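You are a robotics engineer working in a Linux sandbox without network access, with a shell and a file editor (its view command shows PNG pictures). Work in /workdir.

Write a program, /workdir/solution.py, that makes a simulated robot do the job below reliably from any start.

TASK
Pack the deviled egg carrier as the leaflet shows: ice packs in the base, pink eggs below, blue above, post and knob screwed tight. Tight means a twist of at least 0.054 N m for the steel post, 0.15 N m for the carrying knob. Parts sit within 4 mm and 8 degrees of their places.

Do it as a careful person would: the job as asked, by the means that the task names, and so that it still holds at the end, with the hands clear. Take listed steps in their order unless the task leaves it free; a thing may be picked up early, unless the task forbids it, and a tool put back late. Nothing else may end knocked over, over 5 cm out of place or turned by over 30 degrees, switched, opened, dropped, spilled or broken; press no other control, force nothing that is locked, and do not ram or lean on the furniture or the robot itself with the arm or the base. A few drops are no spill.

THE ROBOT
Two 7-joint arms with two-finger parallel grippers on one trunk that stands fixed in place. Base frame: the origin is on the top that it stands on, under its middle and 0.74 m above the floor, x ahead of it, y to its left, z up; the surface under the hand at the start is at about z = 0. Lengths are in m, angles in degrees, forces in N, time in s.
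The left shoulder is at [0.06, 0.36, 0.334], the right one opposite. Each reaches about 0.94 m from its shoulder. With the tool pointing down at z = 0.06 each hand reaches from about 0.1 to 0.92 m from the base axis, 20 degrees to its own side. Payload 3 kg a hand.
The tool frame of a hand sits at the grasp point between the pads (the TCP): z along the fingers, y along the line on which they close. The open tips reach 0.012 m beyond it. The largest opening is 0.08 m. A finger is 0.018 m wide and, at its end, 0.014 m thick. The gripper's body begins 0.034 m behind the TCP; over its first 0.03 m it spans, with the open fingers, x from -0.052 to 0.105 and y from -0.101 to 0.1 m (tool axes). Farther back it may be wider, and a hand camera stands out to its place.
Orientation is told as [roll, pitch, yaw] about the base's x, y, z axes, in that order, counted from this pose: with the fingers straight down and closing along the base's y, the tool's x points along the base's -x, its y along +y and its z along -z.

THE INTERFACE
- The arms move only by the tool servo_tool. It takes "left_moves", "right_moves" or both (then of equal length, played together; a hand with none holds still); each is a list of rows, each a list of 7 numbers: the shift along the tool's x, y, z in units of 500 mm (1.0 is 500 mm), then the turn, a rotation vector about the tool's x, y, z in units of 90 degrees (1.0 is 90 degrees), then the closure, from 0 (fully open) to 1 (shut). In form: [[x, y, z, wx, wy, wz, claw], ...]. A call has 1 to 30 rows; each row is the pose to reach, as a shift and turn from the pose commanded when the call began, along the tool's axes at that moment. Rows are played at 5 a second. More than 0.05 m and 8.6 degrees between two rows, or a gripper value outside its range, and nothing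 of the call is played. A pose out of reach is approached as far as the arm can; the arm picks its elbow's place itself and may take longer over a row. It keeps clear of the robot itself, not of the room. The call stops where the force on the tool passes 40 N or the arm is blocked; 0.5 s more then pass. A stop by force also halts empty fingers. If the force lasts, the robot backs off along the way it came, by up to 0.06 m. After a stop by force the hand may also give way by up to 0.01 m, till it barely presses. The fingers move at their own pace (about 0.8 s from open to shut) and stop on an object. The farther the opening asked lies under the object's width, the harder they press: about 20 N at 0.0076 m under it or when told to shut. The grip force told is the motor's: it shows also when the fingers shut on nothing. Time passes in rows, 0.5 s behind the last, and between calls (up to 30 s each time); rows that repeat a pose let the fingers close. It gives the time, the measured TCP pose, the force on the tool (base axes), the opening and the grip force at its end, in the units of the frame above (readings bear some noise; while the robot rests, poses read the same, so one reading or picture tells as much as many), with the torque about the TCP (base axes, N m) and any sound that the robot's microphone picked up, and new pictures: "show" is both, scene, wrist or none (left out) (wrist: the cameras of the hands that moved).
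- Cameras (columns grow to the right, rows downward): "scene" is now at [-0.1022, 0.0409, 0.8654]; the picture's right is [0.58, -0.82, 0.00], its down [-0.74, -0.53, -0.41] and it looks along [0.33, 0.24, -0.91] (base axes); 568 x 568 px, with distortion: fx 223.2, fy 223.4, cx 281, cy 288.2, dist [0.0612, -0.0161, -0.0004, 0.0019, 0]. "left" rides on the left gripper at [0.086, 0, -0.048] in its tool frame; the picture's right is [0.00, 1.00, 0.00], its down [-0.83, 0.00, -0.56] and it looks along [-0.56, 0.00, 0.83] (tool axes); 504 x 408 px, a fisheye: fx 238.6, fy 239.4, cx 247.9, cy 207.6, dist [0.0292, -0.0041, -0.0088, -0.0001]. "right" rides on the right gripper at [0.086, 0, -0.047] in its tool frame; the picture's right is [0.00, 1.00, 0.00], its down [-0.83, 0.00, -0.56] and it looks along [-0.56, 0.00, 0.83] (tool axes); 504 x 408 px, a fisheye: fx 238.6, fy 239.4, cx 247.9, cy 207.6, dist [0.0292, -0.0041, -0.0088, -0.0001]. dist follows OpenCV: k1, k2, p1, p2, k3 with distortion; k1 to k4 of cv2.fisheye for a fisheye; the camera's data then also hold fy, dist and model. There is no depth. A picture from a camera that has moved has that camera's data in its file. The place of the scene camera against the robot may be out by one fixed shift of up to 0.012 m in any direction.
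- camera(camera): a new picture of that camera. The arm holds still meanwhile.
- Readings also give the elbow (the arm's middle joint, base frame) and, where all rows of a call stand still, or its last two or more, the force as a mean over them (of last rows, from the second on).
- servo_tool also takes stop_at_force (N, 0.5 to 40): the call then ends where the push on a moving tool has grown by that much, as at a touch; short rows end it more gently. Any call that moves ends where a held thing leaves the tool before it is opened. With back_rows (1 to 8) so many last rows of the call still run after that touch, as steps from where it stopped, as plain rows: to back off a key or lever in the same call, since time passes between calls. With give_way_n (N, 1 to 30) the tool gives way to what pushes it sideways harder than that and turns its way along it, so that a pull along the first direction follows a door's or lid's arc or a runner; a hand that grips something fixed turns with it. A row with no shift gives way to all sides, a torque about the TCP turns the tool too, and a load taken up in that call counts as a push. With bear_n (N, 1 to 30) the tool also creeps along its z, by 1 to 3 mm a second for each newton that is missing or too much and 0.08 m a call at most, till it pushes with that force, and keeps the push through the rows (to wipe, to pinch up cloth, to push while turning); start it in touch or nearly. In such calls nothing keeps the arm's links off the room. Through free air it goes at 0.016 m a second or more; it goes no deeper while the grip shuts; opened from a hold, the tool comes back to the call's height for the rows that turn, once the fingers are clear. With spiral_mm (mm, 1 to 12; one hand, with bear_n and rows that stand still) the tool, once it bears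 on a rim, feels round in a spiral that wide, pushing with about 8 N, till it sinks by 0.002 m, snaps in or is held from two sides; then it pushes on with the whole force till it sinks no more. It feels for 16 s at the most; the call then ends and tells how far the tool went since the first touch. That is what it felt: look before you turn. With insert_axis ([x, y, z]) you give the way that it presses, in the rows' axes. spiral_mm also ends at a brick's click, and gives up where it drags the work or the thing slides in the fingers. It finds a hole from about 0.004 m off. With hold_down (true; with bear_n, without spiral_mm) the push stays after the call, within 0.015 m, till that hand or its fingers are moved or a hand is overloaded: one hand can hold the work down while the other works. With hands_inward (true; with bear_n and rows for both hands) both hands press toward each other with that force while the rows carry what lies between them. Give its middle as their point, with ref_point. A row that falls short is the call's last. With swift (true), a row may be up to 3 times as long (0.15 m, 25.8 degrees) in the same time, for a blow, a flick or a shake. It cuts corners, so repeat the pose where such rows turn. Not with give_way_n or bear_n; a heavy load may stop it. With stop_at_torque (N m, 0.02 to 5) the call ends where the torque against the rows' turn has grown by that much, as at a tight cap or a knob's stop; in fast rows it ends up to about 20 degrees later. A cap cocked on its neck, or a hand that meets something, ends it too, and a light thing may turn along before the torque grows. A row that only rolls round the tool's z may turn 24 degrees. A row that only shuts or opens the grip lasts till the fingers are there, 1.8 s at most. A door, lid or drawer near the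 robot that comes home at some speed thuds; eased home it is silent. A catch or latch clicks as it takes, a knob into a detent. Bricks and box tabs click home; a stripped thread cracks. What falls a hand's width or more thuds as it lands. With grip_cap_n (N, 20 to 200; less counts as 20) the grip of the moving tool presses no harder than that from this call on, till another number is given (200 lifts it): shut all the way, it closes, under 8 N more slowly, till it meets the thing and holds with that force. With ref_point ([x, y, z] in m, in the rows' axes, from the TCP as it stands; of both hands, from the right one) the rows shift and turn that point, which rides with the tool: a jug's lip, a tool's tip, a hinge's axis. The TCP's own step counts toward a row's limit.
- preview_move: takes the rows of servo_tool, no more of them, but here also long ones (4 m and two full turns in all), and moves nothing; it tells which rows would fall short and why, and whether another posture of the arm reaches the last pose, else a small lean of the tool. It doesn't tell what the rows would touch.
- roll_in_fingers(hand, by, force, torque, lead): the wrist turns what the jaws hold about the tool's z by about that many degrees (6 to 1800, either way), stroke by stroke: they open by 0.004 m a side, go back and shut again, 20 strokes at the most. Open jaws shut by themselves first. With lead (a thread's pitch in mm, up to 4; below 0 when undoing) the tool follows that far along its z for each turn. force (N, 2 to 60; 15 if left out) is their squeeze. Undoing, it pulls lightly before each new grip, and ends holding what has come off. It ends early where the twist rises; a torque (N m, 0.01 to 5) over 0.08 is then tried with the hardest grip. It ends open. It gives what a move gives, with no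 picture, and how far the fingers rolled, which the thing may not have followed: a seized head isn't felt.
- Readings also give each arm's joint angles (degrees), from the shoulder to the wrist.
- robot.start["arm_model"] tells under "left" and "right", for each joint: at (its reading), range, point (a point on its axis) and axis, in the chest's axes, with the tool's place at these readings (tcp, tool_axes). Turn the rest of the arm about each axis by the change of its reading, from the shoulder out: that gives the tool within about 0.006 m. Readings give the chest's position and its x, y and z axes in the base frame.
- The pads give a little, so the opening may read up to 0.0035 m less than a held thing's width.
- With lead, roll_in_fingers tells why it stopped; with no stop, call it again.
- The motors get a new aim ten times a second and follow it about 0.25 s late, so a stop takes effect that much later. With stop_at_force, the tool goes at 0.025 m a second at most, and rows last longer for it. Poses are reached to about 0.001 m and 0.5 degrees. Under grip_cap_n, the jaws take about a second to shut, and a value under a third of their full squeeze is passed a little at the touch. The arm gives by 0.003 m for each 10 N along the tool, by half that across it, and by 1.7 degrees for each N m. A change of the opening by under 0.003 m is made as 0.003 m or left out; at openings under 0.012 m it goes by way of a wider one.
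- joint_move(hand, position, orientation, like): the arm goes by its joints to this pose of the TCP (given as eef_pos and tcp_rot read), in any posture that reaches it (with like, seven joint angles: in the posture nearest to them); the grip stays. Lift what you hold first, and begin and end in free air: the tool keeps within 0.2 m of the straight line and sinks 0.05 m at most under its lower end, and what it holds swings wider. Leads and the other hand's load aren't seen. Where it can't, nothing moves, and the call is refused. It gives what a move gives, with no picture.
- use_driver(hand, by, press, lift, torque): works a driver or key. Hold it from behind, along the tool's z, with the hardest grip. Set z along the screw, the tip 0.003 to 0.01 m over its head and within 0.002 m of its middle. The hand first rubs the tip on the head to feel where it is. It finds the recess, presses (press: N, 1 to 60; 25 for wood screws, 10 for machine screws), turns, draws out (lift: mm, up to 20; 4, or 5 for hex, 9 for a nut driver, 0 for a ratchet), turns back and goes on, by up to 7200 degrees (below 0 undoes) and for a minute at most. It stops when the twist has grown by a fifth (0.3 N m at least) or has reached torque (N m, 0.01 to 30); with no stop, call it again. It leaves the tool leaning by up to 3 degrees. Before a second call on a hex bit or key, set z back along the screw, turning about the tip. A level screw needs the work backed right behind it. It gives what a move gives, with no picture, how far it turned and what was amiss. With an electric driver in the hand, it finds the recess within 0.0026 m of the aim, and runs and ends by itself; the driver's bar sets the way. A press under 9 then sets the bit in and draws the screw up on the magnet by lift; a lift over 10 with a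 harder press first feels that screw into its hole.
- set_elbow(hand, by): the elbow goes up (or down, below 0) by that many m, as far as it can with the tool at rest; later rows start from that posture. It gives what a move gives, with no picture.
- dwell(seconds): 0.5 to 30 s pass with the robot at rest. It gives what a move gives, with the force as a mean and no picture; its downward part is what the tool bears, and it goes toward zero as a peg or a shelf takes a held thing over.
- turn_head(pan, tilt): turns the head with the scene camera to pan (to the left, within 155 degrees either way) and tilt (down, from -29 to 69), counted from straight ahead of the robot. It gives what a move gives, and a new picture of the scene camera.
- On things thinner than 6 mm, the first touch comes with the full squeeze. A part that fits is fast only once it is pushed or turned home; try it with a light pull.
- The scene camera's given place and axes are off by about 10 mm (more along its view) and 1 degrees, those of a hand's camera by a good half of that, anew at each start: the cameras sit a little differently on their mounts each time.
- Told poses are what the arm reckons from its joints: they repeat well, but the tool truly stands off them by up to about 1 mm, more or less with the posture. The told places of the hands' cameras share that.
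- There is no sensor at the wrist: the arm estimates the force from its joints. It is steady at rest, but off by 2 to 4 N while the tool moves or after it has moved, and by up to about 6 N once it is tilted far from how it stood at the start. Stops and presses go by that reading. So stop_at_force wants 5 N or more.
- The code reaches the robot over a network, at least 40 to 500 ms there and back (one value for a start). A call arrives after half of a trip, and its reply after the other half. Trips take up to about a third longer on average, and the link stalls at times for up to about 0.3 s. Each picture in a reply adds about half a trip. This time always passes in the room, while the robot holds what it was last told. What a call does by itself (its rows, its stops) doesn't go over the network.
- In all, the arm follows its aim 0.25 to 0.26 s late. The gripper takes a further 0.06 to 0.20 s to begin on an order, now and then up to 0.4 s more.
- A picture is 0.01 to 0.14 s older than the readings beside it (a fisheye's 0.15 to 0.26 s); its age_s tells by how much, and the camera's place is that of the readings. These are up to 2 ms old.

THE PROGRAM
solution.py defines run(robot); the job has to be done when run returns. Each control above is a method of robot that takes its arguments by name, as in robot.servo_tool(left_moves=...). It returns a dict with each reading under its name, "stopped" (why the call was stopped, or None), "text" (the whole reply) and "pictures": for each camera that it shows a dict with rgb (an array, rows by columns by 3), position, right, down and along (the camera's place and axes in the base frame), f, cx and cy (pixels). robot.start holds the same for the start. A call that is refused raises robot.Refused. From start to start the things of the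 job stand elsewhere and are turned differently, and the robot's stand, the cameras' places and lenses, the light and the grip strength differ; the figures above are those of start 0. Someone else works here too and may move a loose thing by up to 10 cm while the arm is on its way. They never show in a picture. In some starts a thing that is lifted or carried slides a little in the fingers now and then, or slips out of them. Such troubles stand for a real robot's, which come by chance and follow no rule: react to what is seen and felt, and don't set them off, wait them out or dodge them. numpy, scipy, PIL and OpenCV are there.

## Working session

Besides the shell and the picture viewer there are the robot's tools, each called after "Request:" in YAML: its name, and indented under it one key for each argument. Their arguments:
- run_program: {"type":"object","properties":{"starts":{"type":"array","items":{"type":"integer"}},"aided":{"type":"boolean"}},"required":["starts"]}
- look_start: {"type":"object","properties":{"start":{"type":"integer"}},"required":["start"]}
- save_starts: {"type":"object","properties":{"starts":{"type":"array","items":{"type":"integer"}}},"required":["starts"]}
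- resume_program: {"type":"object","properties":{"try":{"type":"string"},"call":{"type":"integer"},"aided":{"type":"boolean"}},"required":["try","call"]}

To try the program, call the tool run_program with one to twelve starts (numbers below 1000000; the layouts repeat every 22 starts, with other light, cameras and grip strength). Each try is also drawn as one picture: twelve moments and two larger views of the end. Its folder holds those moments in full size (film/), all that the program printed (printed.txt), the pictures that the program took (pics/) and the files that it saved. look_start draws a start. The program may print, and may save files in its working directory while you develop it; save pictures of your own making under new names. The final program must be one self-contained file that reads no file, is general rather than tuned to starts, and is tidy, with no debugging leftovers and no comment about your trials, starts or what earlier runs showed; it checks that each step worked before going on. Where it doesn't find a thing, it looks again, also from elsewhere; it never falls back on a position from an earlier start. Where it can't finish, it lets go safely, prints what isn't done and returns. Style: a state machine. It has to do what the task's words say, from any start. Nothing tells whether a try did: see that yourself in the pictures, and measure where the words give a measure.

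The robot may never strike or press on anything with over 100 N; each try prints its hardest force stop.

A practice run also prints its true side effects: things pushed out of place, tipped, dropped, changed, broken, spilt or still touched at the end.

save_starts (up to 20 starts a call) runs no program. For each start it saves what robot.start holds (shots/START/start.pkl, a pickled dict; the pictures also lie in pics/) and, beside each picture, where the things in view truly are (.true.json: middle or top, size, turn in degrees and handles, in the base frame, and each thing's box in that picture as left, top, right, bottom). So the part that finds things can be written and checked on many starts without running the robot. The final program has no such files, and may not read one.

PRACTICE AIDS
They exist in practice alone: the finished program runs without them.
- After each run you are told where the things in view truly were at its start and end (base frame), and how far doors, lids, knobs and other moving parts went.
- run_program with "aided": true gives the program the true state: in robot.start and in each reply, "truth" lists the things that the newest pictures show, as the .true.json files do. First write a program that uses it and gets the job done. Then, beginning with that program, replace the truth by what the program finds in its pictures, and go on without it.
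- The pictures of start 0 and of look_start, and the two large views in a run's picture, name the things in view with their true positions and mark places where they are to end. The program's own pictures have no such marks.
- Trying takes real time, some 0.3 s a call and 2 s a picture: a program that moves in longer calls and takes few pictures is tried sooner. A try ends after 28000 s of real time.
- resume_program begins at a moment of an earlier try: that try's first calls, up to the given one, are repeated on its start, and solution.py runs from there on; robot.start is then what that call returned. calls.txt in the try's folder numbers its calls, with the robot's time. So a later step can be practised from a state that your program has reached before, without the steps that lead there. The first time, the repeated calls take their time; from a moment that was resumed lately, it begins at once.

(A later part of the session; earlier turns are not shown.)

```bash
cd /workdir; ls; wc -l src/*.py dev/*.py; cat build.sh; ls runs | tail -20
```

```text
build.sh
dev
pics
runs
shots
show_truth.py
solution.py
src
start0
up.py
v
worlds
   208 src/a_arm.py
   157 src/b_room.py
   168 src/c_view.py
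    65 src/d_parts.py
   188 src/e_find.py
   115 src/f_rig.py
   121 src/g_table.py
   287 src/h_plan.py
   116 src/i_steps.py
   435 src/j_job.py
    32 dev/ba0.py
    16 dev/calls.py
    47 dev/cam.py
    33 dev/data.py
    16 dev/eggs.py
    33 dev/fits.py
    48 dev/kin.py
    36 dev/kin_part.py
    13 dev/lay.py
     7 dev/mkworld.py
    17 dev/mock.py
    33 dev/mock2.py
    13 dev/mod.py
    27 dev/p1.py
     4 dev/p10.py
    27 dev/p11.py
    19 dev/p12.py
     7 dev/p13.py
    16 dev/p14.py
    14 dev/p15.py
    15 dev/p2.py
    24 dev/p3.py
    23 dev/p4.py
    30 dev/p5.py
    13 dev/p6.py
    50 dev/p7.py
    20 dev/p8.py
    18 dev/p9.py
    88 dev/plib.py
    11 dev/q1.py
    18 dev/q2.py
    11 dev/qlib.py
    75 dev/rec.py
    11 dev/resume.py
    55 dev/s1.py
     9 dev/t_cal.py
    15 dev/t_cand.py
    18 dev/t_close.py
    19 dev/t_err.py
    24 dev/t_find.py
    18 dev/t_job.py
    26 dev/t_plan.py
    45 dev/t_shape.py
     8 dev/t_wall.py
    14 dev/t_wood.py
    17 dev/t_world.py
  2993 total
#!/bin/sh
cd /workdir; if [ "$1" = final ]; then cat src/*.py > solution.py; else cat src/*.py dev/rec.py > solution.py; fi; python3 -m pyflakes solution.py 2>/dev/null; python3 -c "import ast;ast.parse(open('solution.py').read())"; wc -l solution.py
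026_start10
026_start11
026_start14
026_start16
026_start18
026_start20
026_start21
026_start4
026_start6
027_start0
027_start7
028_start7
029_start0
030_start7
031_start0
031_start18
031_start2
031_start7
032_start2
033_start2
```

```bash
cd /workdir; cat src/j_job.py
```

```text
# ---------------------------------------------------------------------------------------------------------------------
# The state machine
# ---------------------------------------------------------------------------------------------------------------------

PARKING = {'left': (.42, .33, .6), 'right': (.42, -.5, .6)}
# The survey's views: x, share of the way across an arm's strip of the table, turn, lean and distance of the camera.
SURVEY = ((.2, 1, 0, 32, .4), (.42, 1, -70, 15, .36), (.36, .5, -150, 15, .4),
          (.2, 0, -60, 30, .38), (.42, 0, 70, 15, .36), (.5, .5, 0, 0, .36))
TRIES = 6
FINGER_TIP = .012
EGG_GRIP = 2.2
SEATED = .0018
THREAD_PITCH_MM = 1.25
IN_HAND = np.array([.003, .0015, .003, .005, .06, .04])


@dataclass(frozen=True)
class Thread:
    turns: int       # full turns after which it must have come home
    stop: float      # the twist in N m at which the running-in ends
    extra: float     # the further turn that makes it tight


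THREADS = {POST: Thread(8, .1, 40), KNOB: Thread(12, .3, 70)}


class Packer:
    """Each state is a method that returns the next state. Trouble in any of them leads to recover."""

    def __init__(self, robot):
        self.rig = Rig(robot)
        self.table = self.planner = self.plan = self.step = None
        self.parked = {}
        self.holding = False
        self.failures = 0

    def run(self):
        state = self.get_bearings
        while state:
            try:
                state = state()
            except Trouble as trouble:
                self.say(f'trouble in {state.__name__}: {trouble}')
                self.failures += 1
                if state == self.give_up:
                    return
                state = self.recover if self.failures < TRIES and self.planner else self.give_up

    def say(self, words):
        print(f'{self.rig.state["time"]:5.0f} s  {words}')

    # States ----------------------------------------------------------------------------------------------------------

    def get_bearings(self):
        """Finds the walls, before any arm moves."""
        rig = self.rig
        views = [rig.view_of(hand, rig.state['pictures'][hand]) for hand in HANDS]
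        for pan in (None, 35, 0, 65):
            if pan is not None:
                views.append(rig.view_of('scene', rig.call('turn_head', pan=pan, tilt=60)['pictures']['scene']))
            learn_wood(views)
            walls = find_walls(views)
            if walls is not None:
                break
        else:
            raise Trouble('the walls are not to be seen')
        self.table = Table(walls - .012)
        for hand in HANDS:
            self.parked[hand] = Space(hand, self.table.walls, []).free_postures(pose(*PARKING[hand]) @ DOWN, .01)[0]
        self.planner = Planner(self.table, self.parked)
        return self.survey

    def survey(self):
        """Looks over the table with both hand cameras, and again from other sides while something is missing."""
        table, views = self.table, []
        for round_ in range(3):
            views += self.look_round(round_)
            if not table.stack:
                calibrate(views)
                for view in views:
                    view.aim()
                learn_wood(views)
                walls = find_walls(views)
                table.walls = table.walls if walls is None else walls
            missing = take_stock(views, table)
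            if not missing:
                break
            self.say('not found: ' + ', '.join(kind.name for kind in missing))
        if not table.stack:
            raise Trouble('the base is not to be found')
        return self.choose

    def choose(self):
        stack = self.table.stack
        if stack[-1].kind in THREADS and not stack[-1].home:
            return self.screw
        if len(stack) > len(STEPS):
            return self.finish
        self.plan, self.step = next_move(self.planner, {hand: self.rig.joints(hand) for hand in HANDS})
        if self.plan is None:
            raise Trouble(f'no way is found to bring the {STEPS[len(stack) - 1].name} to its place')
        if self.step and self.step.kind is TRAY and any(thing.kind is PACK and not thing.home for thing in stack):
            return self.press
        return self.take

    def take(self):
        """Looks at the thing from close by, then grips and lifts it."""
        rig, table, plan = self.rig, self.table, self.plan
        hand, thing, handling = plan.hand, plan.thing, HANDLING[plan.thing.kind]
        self.reach(hand, plan.take.hover, plan.grip.width + handling.play)
        seen = min(table.lying(BLOCK), key=lambda block: apart(block.frame, thing.frame)) if thing.kind is POST else thing
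        change = self.look_for(seen, [rig.look(hand)], FLAT if tilt_of(seen.frame) < 1 else FREE / 4)
        if seen is not thing:
            table.note(thing, change @ thing.frame)
        tool = change @ plan.take.tool
        if apart(tool, plan.take.tool) > .006 or turn_between(tool, plan.take.tool) > 12:
            return self.choose
        self.approach(hand, tool)
        self.grip(hand, thing, plan.grip.width)
        self.holding = True
        self.lift(handling.rise)
        return self.put

    def put(self):
        """Carries the thing to its goal, aims by one picture of both, lowers it and lets go."""
        rig, table, plan, step = self.rig, self.table, self.plan, self.step
        hand, thing = plan.hand, plan.thing
        in_tool = np.linalg.inv(plan.grip.tool)
        space = self.planner.loaded_space(hand, thing, in_tool, plan.grip.width)
        self.travel(hand, self.viewpoint(space), space)
        self.check_hold()
        table.note(thing, rig.tool(hand) @ in_tool)
        view, aim = rig.look(hand), plan.put.tool @ in_tool
        if step:
            aim = self.look_for(table.stack[step.guide], [view]) @ aim
        pivot = pose(*plan.grip.tool[:3, 3], yaw_of(plan.grip.tool @ pose(yaw=90)) - 90)
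        held = sighted(thing, [view], table, IN_HAND * (1, 1, 1, 1, 1, 1 if thing.kind.turns else .001), pivot)
        if held is not None:
            in_tool = np.linalg.inv(rig.tool(hand)) @ held
        self.travel(hand, plan.put.raised, space)
        tool = aim @ np.linalg.inv(in_tool)
        short = self.lower(tool, plan.goal.rise, step.slack if step else .006)
        if step and (thing.kind is COVER or step is STEPS[LOWER_TRAY - 1]):
            short = self.work_in(hand, tool[2, 3], 1.5)
        if step and thing.kind is KNOB:
            self.turn(hand, 90, bear_n=5)
        table.note(thing, aim)
        self.let_go(hand, plan.grip.width + HANDLING[thing.kind].release)
        self.say(f'{step.name if step else thing.kind.name + " (moved)"} let go {short * 1000:.1f} mm short')
        if step:
            return self.check
        table.note(thing, level(aim, 0.))
        self.look_for(thing, [rig.look(hand)])
        return self.choose

    def check(self):
        """Looks whether the thing that was let go sits in its place."""
        table, step, thing = self.table, self.step, self.plan.thing
        view, guide = self.rig.look(self.plan.hand), table.stack[step.guide]
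        seat = min(free_seats(step, table), key=lambda each: apart(each, thing.frame))
        thing.frame = seat
        seat = self.look_for(guide, [view]) @ seat
        thing.frame = seat
        if thing.kind not in THREADS:
            seen = sighted(thing, [view], table, FREE / 4)
            if seen is None:
                raise Trouble(f'the {step.name} is not seen in its place')
            off = np.linalg.inv(seat) @ seen
            self.say(f'   off by {(off[:3, 3] * 1000).round(1)} mm, turned {yaw_of(off):.1f}, tilted {tilt_of(off):.1f}')
            if thing.kind is TRAY:
                thing.frame = level(seen, seat[2, 3])
        table.loose.remove(thing)
        table.stack.append(thing)
        self.failures = 0
        return self.choose

    def press(self):
        """Feels with shut fingers whether an ice pack is down between its brackets, and works it in."""
        pack = next(thing for thing in self.table.stack if thing.kind is PACK and not thing.home)
        hand, landing = self.planner.upright_over(pack, PACK.tiers[0][2] + FINGER_TIP, 0.)
        self.reach(hand, landing.hover, 0.)
        tool = self.look_for(self.table.base, [self.rig.look(hand)]) @ landing.tool
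        self.rig.glide(hand, tool @ pose(z=-.025))
        self.feel_to(hand, tool @ pose(z=.002))
        short = self.work_in(hand, tool[2, 3], 0.)
        self.say(f'ice pack pressed, {short * 1000:.1f} mm short')
        self.rig.slide(hand, [tool @ pose(z=-.03)], step=.01)
        self.rig.swing(hand, landing.hover)
        pack.home = True
        return self.choose

    def screw(self):
        """Runs the post or the knob in till it stops, then turns it tight."""
        rig, table, thing = self.rig, self.table, self.table.stack[-1]
        thread, handling = THREADS[thing.kind], HANDLING[thing.kind]
        grip = handling.grips[0]
        opening = grip.width + handling.play
        hand, landing = self.planner.upright_over(thing, grip.tool[2, 3] + .004, opening)
        self.reach(hand, landing.hover, opening)
        guide = table.stack[STEPS[len(table.stack) - 2].guide]
        tool = self.look_for(guide, [rig.look(hand)]) @ landing.tool
        self.approach(hand, tool)
        for _ in range(0, thread.turns, 2):
            reply = rig.call('roll_in_fingers', hand=hand, by=720, force=15, torque=thread.stop, lead=THREAD_PITCH_MM)
            rig.asked[hand] = rig.opening(hand)
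            self.say(f'   {reply["stopped"]}')
            tool[:3, 3] = rig.tool(hand)[:3, 3]
            rig.set_opening(hand, opening)
            rig.swing(hand, nearest_posture(hand, tool, landing.hover, 180))
            if reply['stopped']:
                break
        else:
            raise Trouble(f'the {thing.kind.name} does not come home')
        self.grip(hand, thing, grip.width)
        self.turn(hand, thread.extra, bear_n=6)
        self.say(f'{thing.kind.name} turned tight, twist {rig.twist(hand):.2f} N m')
        self.let_go(hand, opening)
        self.look_for(guide, [rig.look(hand)])
        thing.home, self.failures = True, 0
        return self.choose

    def finish(self):
        for hand in HANDS:
            self.park(hand)
        self.say('the carrier is packed')

    def recover(self):
        """Puts back what is held and draws the hands clear, to look at the table afresh."""
        self.empty_hands()
        return self.survey

    def give_up(self):
        done = len(self.table.stack) - 1 if self.table and self.table.stack else 0
        undone = [f'tightening the {thing.kind.name}' for thing in (self.table.stack if done else ())
                  if thing.kind in THREADS and not thing.home]
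        self.say('not done: ' + ', '.join(undone + [step.name for step in STEPS[done:]]))
        if self.planner:
            self.empty_hands()
            for hand in HANDS:
                self.park(hand)

    # Going about -----------------------------------------------------------------------------------------------------

    def free_space(self, hand, blanket=False):
        """The room for an empty hand. Under a blanket, all of the table counts as taken."""
        walls = self.table.walls
        boxes = [box(pose(.45, .3), .35, 1.2, .14), box(pose(walls[0] - .1, .3), .1, 1.2, .14, slope=STAND_SLOPE)]
        return Space(hand, walls, self.table.boxes() + (boxes if blanket or not self.table.stack else []),
                     self.rig.joints(OTHER[hand]), self.rig.opening(hand))

    def travel(self, hand, joints, space):
        if np.abs(self.rig.joints(hand) - joints).max() < 2:
            return
        way = space.route(self.rig.joints(hand), joints)
        if way is None:
            raise Trouble(f'the {hand} arm finds no free way')
        for stop in way:
            self.rig.swing(hand, stop)

    def park(self, hand):
        if np.abs(self.rig.joints(hand) - self.parked[hand]).max() > 8:
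            self.travel(hand, self.parked[hand], self.free_space(hand))

    def reach(self, hand, joints, opening):
        self.park(OTHER[hand])
        if abs(self.rig.opening(hand) - opening) > .003:
            self.rig.set_opening(hand, opening)
        self.travel(hand, joints, self.free_space(hand))

    def viewpoint(self, space):
        """The posture from which the hand's camera sees the goal: over it, or drawn back if the load would hide it."""
        plan = self.plan
        if self.step and plan.thing.kind in (TRAY, COVER):
            over = tool_at(plan.hand, plan.put.raised)
            for back, up in itertools.product((.11, .08, .05), (.02, .06)):
                tool = shifted(over, pose(yaw=yaw_of(over))[:3, :3] @ (-back, 0, up))
                joints = nearest_posture(plan.hand, tool, plan.put.raised)
                if joints is not None and space.gap(joints) > .01:
                    return joints
        return plan.put.raised

    def look_round(self, round_):
        """Views of the table from above. Each round takes them from other sides."""
        rig, views = self.rig, []
        changes = sorted(itertools.product((0, .05, .1), (0, -.05, -.1), (0, 25, -25, 50, -50), (0, -12, 12), (0, .05)),
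                         key=lambda change: np.abs(change) @ (20, 20, 1 / 25, 1 / 12, 20))
        for hand, near, far, side in (('left', .2, self.table.walls[1] - .22, 1), ('right', .1, -.24, -1)):
            self.park(OTHER[hand])
            space = self.free_space(hand, blanket=True)
            for x, share, turn, lean, distance in SURVEY:
                target = np.array([x + (0, -.05, .05)[round_], near + share * (far - near), 0])
                heading = np.degrees(np.arctan2(*(target - SHOULDER[hand])[1::-1])) + side * turn + (0, 60, -60)[round_]
                for dx, dy, more_turn, more_lean, farther in changes:
                    tool = rig.aim(hand, target + (dx, dy, 0), heading + more_turn, lean + more_lean, distance + farther)
                    options = space.free_postures(tool, .01) if space.tool_gap(tool[None])[0] > .01 else []
                    options = [joints for joints in options if strain(joints) < 1.6]
                    if options:
                        joints = min(options, key=lambda each: strain(each) + np.abs(each - rig.joints(hand)).max() / 200)
                        way = space.route(rig.joints(hand), joints)
                        if way:
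                            for stop in way:
                                rig.swing(hand, stop)
                            views.append(rig.look(hand))
                            break
        return views

    def look_for(self, thing, views, doubt=FLAT):
        """Takes note of where some views show a thing, and gives the change from where it was thought to be."""
        frame = sighted(thing, views, self.table, doubt)
        if frame is None:
            raise Trouble(f'the {thing.kind.name} is not where it was')
        change = frame @ np.linalg.inv(thing.frame)
        self.table.note(thing, frame)
        return change

    # Handling --------------------------------------------------------------------------------------------------------

    def feel_to(self, hand, tool):
        """Moves the tool to a pose or till it touches something, and gives how far it stayed from that pose.

        The arm's own friction can pass for a touch, so a stop only counts once a further try gets no nearer.
        """
        left = np.inf
        for _ in range(4):
            stopped = self.rig.slide(hand, [tool], stop_at_force=TOUCH)
            left, before = np.linalg.norm((self.rig.tool(hand) - tool)[:3, 3]), left
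            if not stopped or left < .004 or left > before - .001:
                break
        return left

    def approach(self, hand, tool):
        self.rig.glide(hand, tool @ pose(z=-.035))
        if self.feel_to(hand, tool) > .004:
            raise Trouble('the fingers met something on their way down')

    def grip(self, hand, thing, width):
        """Closes the fingers: firmly on a hard thing, and on an egg only till they press lightly."""
        self.rig.set_opening(hand, width - .0065 if thing.kind in EGGS else 0.)
        if not self.has(hand, thing, width):
            raise Trouble(f'the fingers did not close on the {thing.kind.name}')

    def has(self, hand, thing, width):
        """Whether the fingers hold a thing. Where they are loose on an egg, they close a little further to tell."""
        rig = self.rig
        if thing.kind not in EGGS:
            return abs(rig.opening(hand) - width) < .004
        for opening in np.arange(rig.opening(hand) - .0032, .029, -.0032):
            if rig.grip_force(hand) < EGG_GRIP:
                rig.set_opening(hand, opening)
        return rig.grip_force(hand) >= EGG_GRIP / 2

    def check_hold(self):
        if not self.has(self.plan.hand, self.plan.thing, self.plan.grip.width):
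            self.holding = False
            raise Trouble(f'the {self.plan.thing.kind.name} has slipped out of the fingers')

    def lift(self, height):
        top = shifted(self.rig.tool(self.plan.hand), (0, 0, height))
        for _ in range(2):
            stopped = self.rig.slide(self.plan.hand, [top], step=.01)
            self.check_hold()
            if not stopped:
                return
        raise Trouble(f'the lift was stopped: {stopped}')

    def lower(self, tool, rise, slack):
        """Lowers the held thing till the tool is at a pose, feeling round for the way in if it catches on an edge."""
        rig, hand, thing = self.rig, self.plan.hand, self.plan.thing
        beyond = 0. if thing.kind in (*EGGS, PACK) else .003
        rig.slide(hand, [shifted(tool, (0, 0, rise))])
        ring = [radius * np.array([np.cos(turn), np.sin(turn), 0]) for radius in (.0011, .0022)
                for turn in np.radians((0, 180, 60, 240, 120, 300)) + radius * 500]
        for offset in [np.zeros(3)] + ring * (thing.kind not in (*EGGS, PACK)):
            if offset.any():
                height = rig.tool(hand)[2, 3] - tool[2, 3] + .004
                rig.slide(hand, [shifted(rig.tool(hand), (0, 0, .004)), shifted(tool, offset + (0, 0, height))])
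            self.feel_to(hand, shifted(tool, offset - (0, 0, beyond)))
            self.check_hold()
            short = rig.tool(hand)[2, 3] - tool[2, 3]
            if short < slack:
                return short
        raise Trouble(f'the {thing.kind.name} does not go down into its place')

    def work_in(self, hand, height, twist):
        """Bears down lightly and circles, so that a part that has caught on an edge drops, and the tool with it."""
        rig, middle = self.rig, self.rig.tool(hand)
        for radius in (.002, .0035, .005):
            middle[2, 3] = rig.tool(hand)[2, 3]
            rounds = [shifted(middle, radius * np.array([np.cos(turn), np.sin(turn), 0]))
                      for turn in np.linspace(0, 6 * np.pi, 25)]
            for tool, swing in zip(rounds, np.sin(np.linspace(0, 4 * np.pi, 25)) * twist * radius / .002):
                tool[:3, :3] = pose(yaw=swing)[:3, :3] @ tool[:3, :3]
            rig.slide(hand, rounds + [middle] * 3, bear_n=3, insert_axis=(-middle[2, :3]).tolist())
            short = rig.tool(hand)[2, 3] - height
            if short < SEATED:
                return short
        raise Trouble('a part stays caught on an edge')

    def turn(self, hand, degrees, **options):
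        """Turns what the fingers hold clockwise about the tool's axis."""
        return self.rig.slide(hand, [self.rig.tool(hand) @ pose(yaw=degrees)], **options)

    def let_go(self, hand, opening):
        self.rig.set_opening(hand, opening)
        self.holding = False
        tool = self.rig.tool(hand)
        self.rig.slide(hand, [tool @ pose(z=-.03)], step=.01)
        self.rig.glide(hand, tool @ pose(z=-HOVER))

    def empty_hands(self):
        """Sets a held thing back where it was taken, and draws back a hand that is down among the things."""
        rig, plan = self.rig, self.plan
        if self.holding and self.has(plan.hand, plan.thing, plan.grip.width):
            hand, handling = plan.hand, HANDLING[plan.thing.kind]
            tool, clear = rig.tool(hand), tool_at(hand, plan.put.raised)
            if apart(tool, clear) < .02 and tool[2, 3] < clear[2, 3]:
                rig.slide(hand, [shifted(tool, (0, 0, clear[2, 3] - tool[2, 3]))], step=.01)
            space = self.planner.loaded_space(hand, plan.thing, np.linalg.inv(plan.grip.tool), plan.grip.width)
            self.travel(hand, plan.take.raised, space)
            self.feel_to(hand, plan.take.tool)
            self.table.note(plan.thing, level(plan.take.tool @ np.linalg.inv(plan.grip.tool)))
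            self.let_go(hand, plan.grip.width + handling.release)
        self.holding = False
        for hand in HANDS:
            if self.free_space(hand, blanket=True).tool_gap(rig.tool(hand)[None])[0] < 0:
                if rig.grip_force(hand) > EGG_GRIP / 2:
                    rig.set_opening(hand, rig.opening(hand) + .012)
                rig.slide(hand, [rig.tool(hand) @ pose(z=-.03)], stop_at_force=2 * TOUCH)
                self.park(hand)


def run(robot):
    Packer(robot).run()
```

```bash
cd /workdir; cat src/f_rig.py src/i_steps.py
```

```text
# ---------------------------------------------------------------------------------------------------------------------
# The robot's controls
# ---------------------------------------------------------------------------------------------------------------------

FULL_OPENING = .08
TOUCH = 7.


class Trouble(Exception):
    """A step did not go as planned."""


class Rig:
    """The robot's controls in terms of poses, and its latest readings."""

    def __init__(self, robot):
        self.robot, self.state = robot, dict(robot.start)
        self.cameras = {name: Camera() for name in HANDS + ('scene',)}
        self.asked = {hand: self.opening(hand) for hand in HANDS}
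        self.mounts = {}
        for hand in HANDS:
            picture, frame = robot.start['pictures'][hand], np.eye(4)
            frame[:3] = np.array([picture[key] for key in ('right', 'down', 'along', 'position')]).T
            self.mounts[hand] = np.linalg.inv(self.tool(hand)) @ frame

    def call(self, name, **arguments):
        try:
            reply = getattr(self.robot, name)(**arguments)
        except self.robot.Refused as refusal:
            raise Trouble(f'{name} was refused: {refusal}') from refusal
        self.state.update(reply)
        return reply

    def tool(self, hand):
        roll, pitch, yaw = self.state[hand + '_tcp_rot']
        return pose(*self.state[hand + '_eef_pos'], yaw, pitch, roll) @ DOWN

    def joints(self, hand):
        return np.array(self.state[hand + '_joint angles'], float)

    def opening(self, hand):
        return float(self.state[hand + '_gripper_width'])

    def grip_force(self, hand):
        return float(self.state[hand + '_grip_force'])

    def twist(self, hand):
        """The torque about the upright with which the work resists a clockwise turn."""
        return float(self.state[hand + '_moment'][2])

    def view_of(self, name, picture):
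        parts = [TRUNK_BALLS]
        for hand in HANDS:
            if hand == name:
                parts += [arm_balls(hand, link_frames(hand, self.joints(hand)), (0, 1, 2, 3)),
                          placed_balls(self.tool(hand), finger_balls(self.opening(hand))) - (0, 0, 0, .005)]
            else:
                parts.append(whole_arm(hand, self.joints(hand)))
        return View(picture, self.cameras[name], np.vstack(parts) + (0, 0, 0, .008))

    def look(self, name):
        return self.view_of(name, self.call('camera', camera=name)['pictures'][name])

    def aim(self, hand, target, heading, lean, distance):
        """The tool pose at which the hand's camera looks at a point."""
        tool = pose(yaw=heading) @ DOWN @ pose(pitch=lean)
        return shifted(tool, target - (tool @ self.mounts[hand] @ (0, 0, distance, 1))[:3])

    def swing(self, hand, goal, splits=3):
        """Goes straight in joint space, in pieces so short that the arm has no cause to seek a way of its own."""
        start = self.joints(hand)
        track = tool_at(hand, np.linspace(start, goal, 13))[:, :3, 3]
        bow = np.linalg.norm(track - np.linspace(track[0], track[-1], 13), axis=1).max()
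        if not splits or (bow < .12 and track[:, 2].min() > track[[0, -1], 2].min() - .03):
            tool = tool_at(hand, goal) @ DOWN
            try:
                reply = self.call('joint_move', hand=hand, position=tool[:3, 3].tolist(), like=goal.tolist(),
                                  orientation=Rotation.from_matrix(tool[:3, :3]).as_euler('xyz', True).tolist())
            except Trouble:
                if not splits:
                    raise
            else:
                if reply['stopped']:
                    raise Trouble(f'the {hand} arm was stopped on its way: {reply["stopped"]}')
                return
        self.swing(hand, (start + goal) / 2, splits - 1)
        self.swing(hand, goal, splits - 1)

    def glide(self, hand, tool):
        """Goes a short way through free air, in the posture that the arm has."""
        joints = nearest_posture(hand, tool, self.joints(hand), 45)
        if joints is None:
            self.slide(hand, [tool], stop_at_force=TOUCH)
        else:
            self.swing(hand, joints)

    def slide(self, hand, goals, step=.015, opening=None, **options):
        """Moves the tool straight from pose to pose. Tells why it was stopped, if it was."""
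        if opening is not None:
            self.asked[hand] = float(np.clip(opening, 0, FULL_OPENING))
        start = last = self.tool(hand)
        rows = []
        for goal in goals:
            count = int(max(np.linalg.norm((goal - last)[:3, 3]) / step, turn_between(last, goal) / 7)) + 1
            for move in np.linalg.inv(start) @ between(last, goal, np.arange(1, count + 1) / count):
                turn = Rotation.from_matrix(move[:3, :3]).as_rotvec()
                rows.append([*(move[:3, 3] / .5).tolist(), *(turn * 2 / np.pi).tolist(),
                             1 - self.asked[hand] / FULL_OPENING])
            last = goal
        return self.call('servo_tool', **{hand + '_moves': rows}, **options)['stopped']

    def set_opening(self, hand, opening, **options):
        self.slide(hand, [self.tool(hand)], opening=opening, **options)


# ---------------------------------------------------------------------------------------------------------------------
# The leaflet's steps, and where on the table to do them
# ---------------------------------------------------------------------------------------------------------------------

@dataclass(frozen=True, eq=False)
class Step:
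    name: str
    kind: Kind
    guide: int          # the part of the stack, counted from the base, on which its seats are given
    seats: tuple        # the poses on that part at which it may be at home
    drop: np.ndarray    # its pose, from the seat, when it is let go
    rise: float         # from how far above that it is lowered
    slack: float        # how far short of that it may stop and still be let go


def egg_steps(kind, tray):
    return [Step(kind.name, kind, tray, (pose(x, y, .003),), pose(z=.003), .045, .004)
            for x, y in itertools.product((.039, -.039), (.036, -.036))]


SMALL_PARTS = (PACK, TRAY, PINK, BLUE, KNOB)
LOWER_TRAY, UPPER_TRAY, LID = 3, 9, 14
PACK_STEP = Step('ice pack', PACK, 0, (pose(0, .034, .006), pose(0, -.034, .006, 180)),
                 pose(0, .0018, .0039, roll=15), .05, .007)
STEPS = [PACK_STEP, PACK_STEP,
         Step('lower tray', TRAY, 0, (pose(z=.028),), SAME, .045, .009),
         *egg_steps(PINK, LOWER_TRAY),
         Step('post', POST, LOWER_TRAY, (pose(z=-.008),), pose(z=.004), .062, .012),
         Step('upper tray', TRAY, 0, (pose(z=.07),), pose(z=.002), .09, .064),
         *egg_steps(BLUE, UPPER_TRAY),
         Step('cover', COVER, 0, (pose(z=.024),), SAME, .135, .013),
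         Step('knob', KNOB, LID, (pose(z=.107),), pose(z=.008), .035, .005)]


def free_seats(step, table):
    seats = [table.stack[step.guide].frame @ seat for seat in step.seats]
    return [seat for seat in seats if not any(thing.kind is PACK is step.kind and apart(thing.frame, seat) < .02 for thing in table.stack)]


def goal_of(step, table):
    turns = [SAME, HALF_TURN] if step.kind.turns else [pose(yaw=yaw) for yaw in ALL_ROUND[::2]]
    return Goal([seat @ step.drop @ turn for seat in free_seats(step, table) for turn in turns], step.rise,
                table.stack[:1] if step.kind is PACK else (), step.kind is KNOB)


def room_at(frames, boxes):
    """How far the carrier would stand from any of some boxes, at each of some poses."""
    points = carried(frames, table_grid(np.linspace(-.079, .079, 9), np.linspace(-.071, .071, 9)).reshape(-1, 3))
    return plan_distance(points[:, :, None], np.array(boxes))[0].min((1, 2))


def work_places(table):
    """Poses at which the arms can pack the carrier with the tool upright, once small things are cleared; best first."""
    base = table.base.frame
    places = table_grid(np.arange(.15, table.walls[0] - .25, .01), np.arange(-.2, table.walls[1] - .2, .01)).reshape(-1, 3)
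    places = np.vstack([base[:3, 3], places[np.linalg.norm(places - base[:3, 3], axis=1) < .25]])
    frames = np.tile(pose(yaw=90 * round(yaw_of(base) / 90)), (len(places), 1, 1))
    frames[0], frames[1:, :3, 3] = base, places[1:]
    uneasy = np.array([unease(hand, places) for hand in HANDS])
    costs = np.linalg.norm(places - places[0], axis=1) + 40 * uneasy.min(0)
    costs[1:] += 1
    near = [each for each in table.clutter if np.hypot(*(each[:2] - base[:2, 3])) < .4]
    room = room_at(frames, ROBOT_FEET + table.stands + near)
    costs[room < np.where(np.arange(len(room)), .035, .025)] = np.inf
    for thing in table.loose:
        room = room_at(frames, boxes_of(thing.kind, thing.frame))
        room[0] += .02
        if thing.kind in SMALL_PARTS:
            costs += (room < .006) * (3. if thing.kind is TRAY else .7) + 10 * (.025 - room).clip(0, .019)
        else:
            costs[room < (.004 if thing.kind is BOARD else .05)] = np.inf
        far = np.array([[np.linalg.norm((thing.frame[:3, 3] - SHOULDER[hand])[:2]) > .74] for hand in HANDS])
        costs += .5 * np.maximum(far, (uneasy / .06).clip(0, 1)).min(0)
    return [frames[i] for i in np.argsort(costs)[:30] if costs[i] < np.inf]


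def making_room(planner, joints):
    """The next move that gets the base to a good place to work at, or None if there is nothing to gain.

    Things that lie on that place, or that the packed carrier would shut in, are set aside first.
    """
    table = planner.table
    for place in work_places(table)[::6]:
        room, moved = [carrier_box(place)], apart(place, table.base.frame) > 0
        for thing in [thing for thing in table.loose if thing.kind in SMALL_PARTS]:
            gap = room_at(place[None], boxes_of(thing.kind, thing.frame))[0]
            in_the_way = moved and gap < .006
            if in_the_way or (gap < .06 and easiest(planner.takes(thing, room))[1] > 3):
                above = Goal([shifted(place, (0, 0, .11))])
                plan = planner.by_way_of_spot(thing, above, planner.takes(thing), joints, [carrier_box(place, .05)])
                if plan:
                    return plan
                if in_the_way:
                    break
        else:
            if not moved:
                return None
            plan = planner.direct(table.base, Goal([place, place @ HALF_TURN], .045), planner.takes(table.base), joints)
            if plan:
                return plan
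    return None


def next_move(planner, joints):
    """The next move of the job, and the step that it completes, if any."""
    table = planner.table
    step = STEPS[len(table.stack) - 1]
    astray = [thing for thing in table.lying(step.kind) if apart(thing.frame, table.base.frame) < .07]
    goal = goal_of(step, table)
    plan = making_room(planner, joints) if len(table.stack) == LOWER_TRAY and not astray else None
    plan = plan or planner.toward(astray or table.lying(step.kind), goal, joints)
    if not plan and step.kind is PACK:
        plan = making_room(planner, joints)
    return plan, step if plan and plan.goal is goal else None
```

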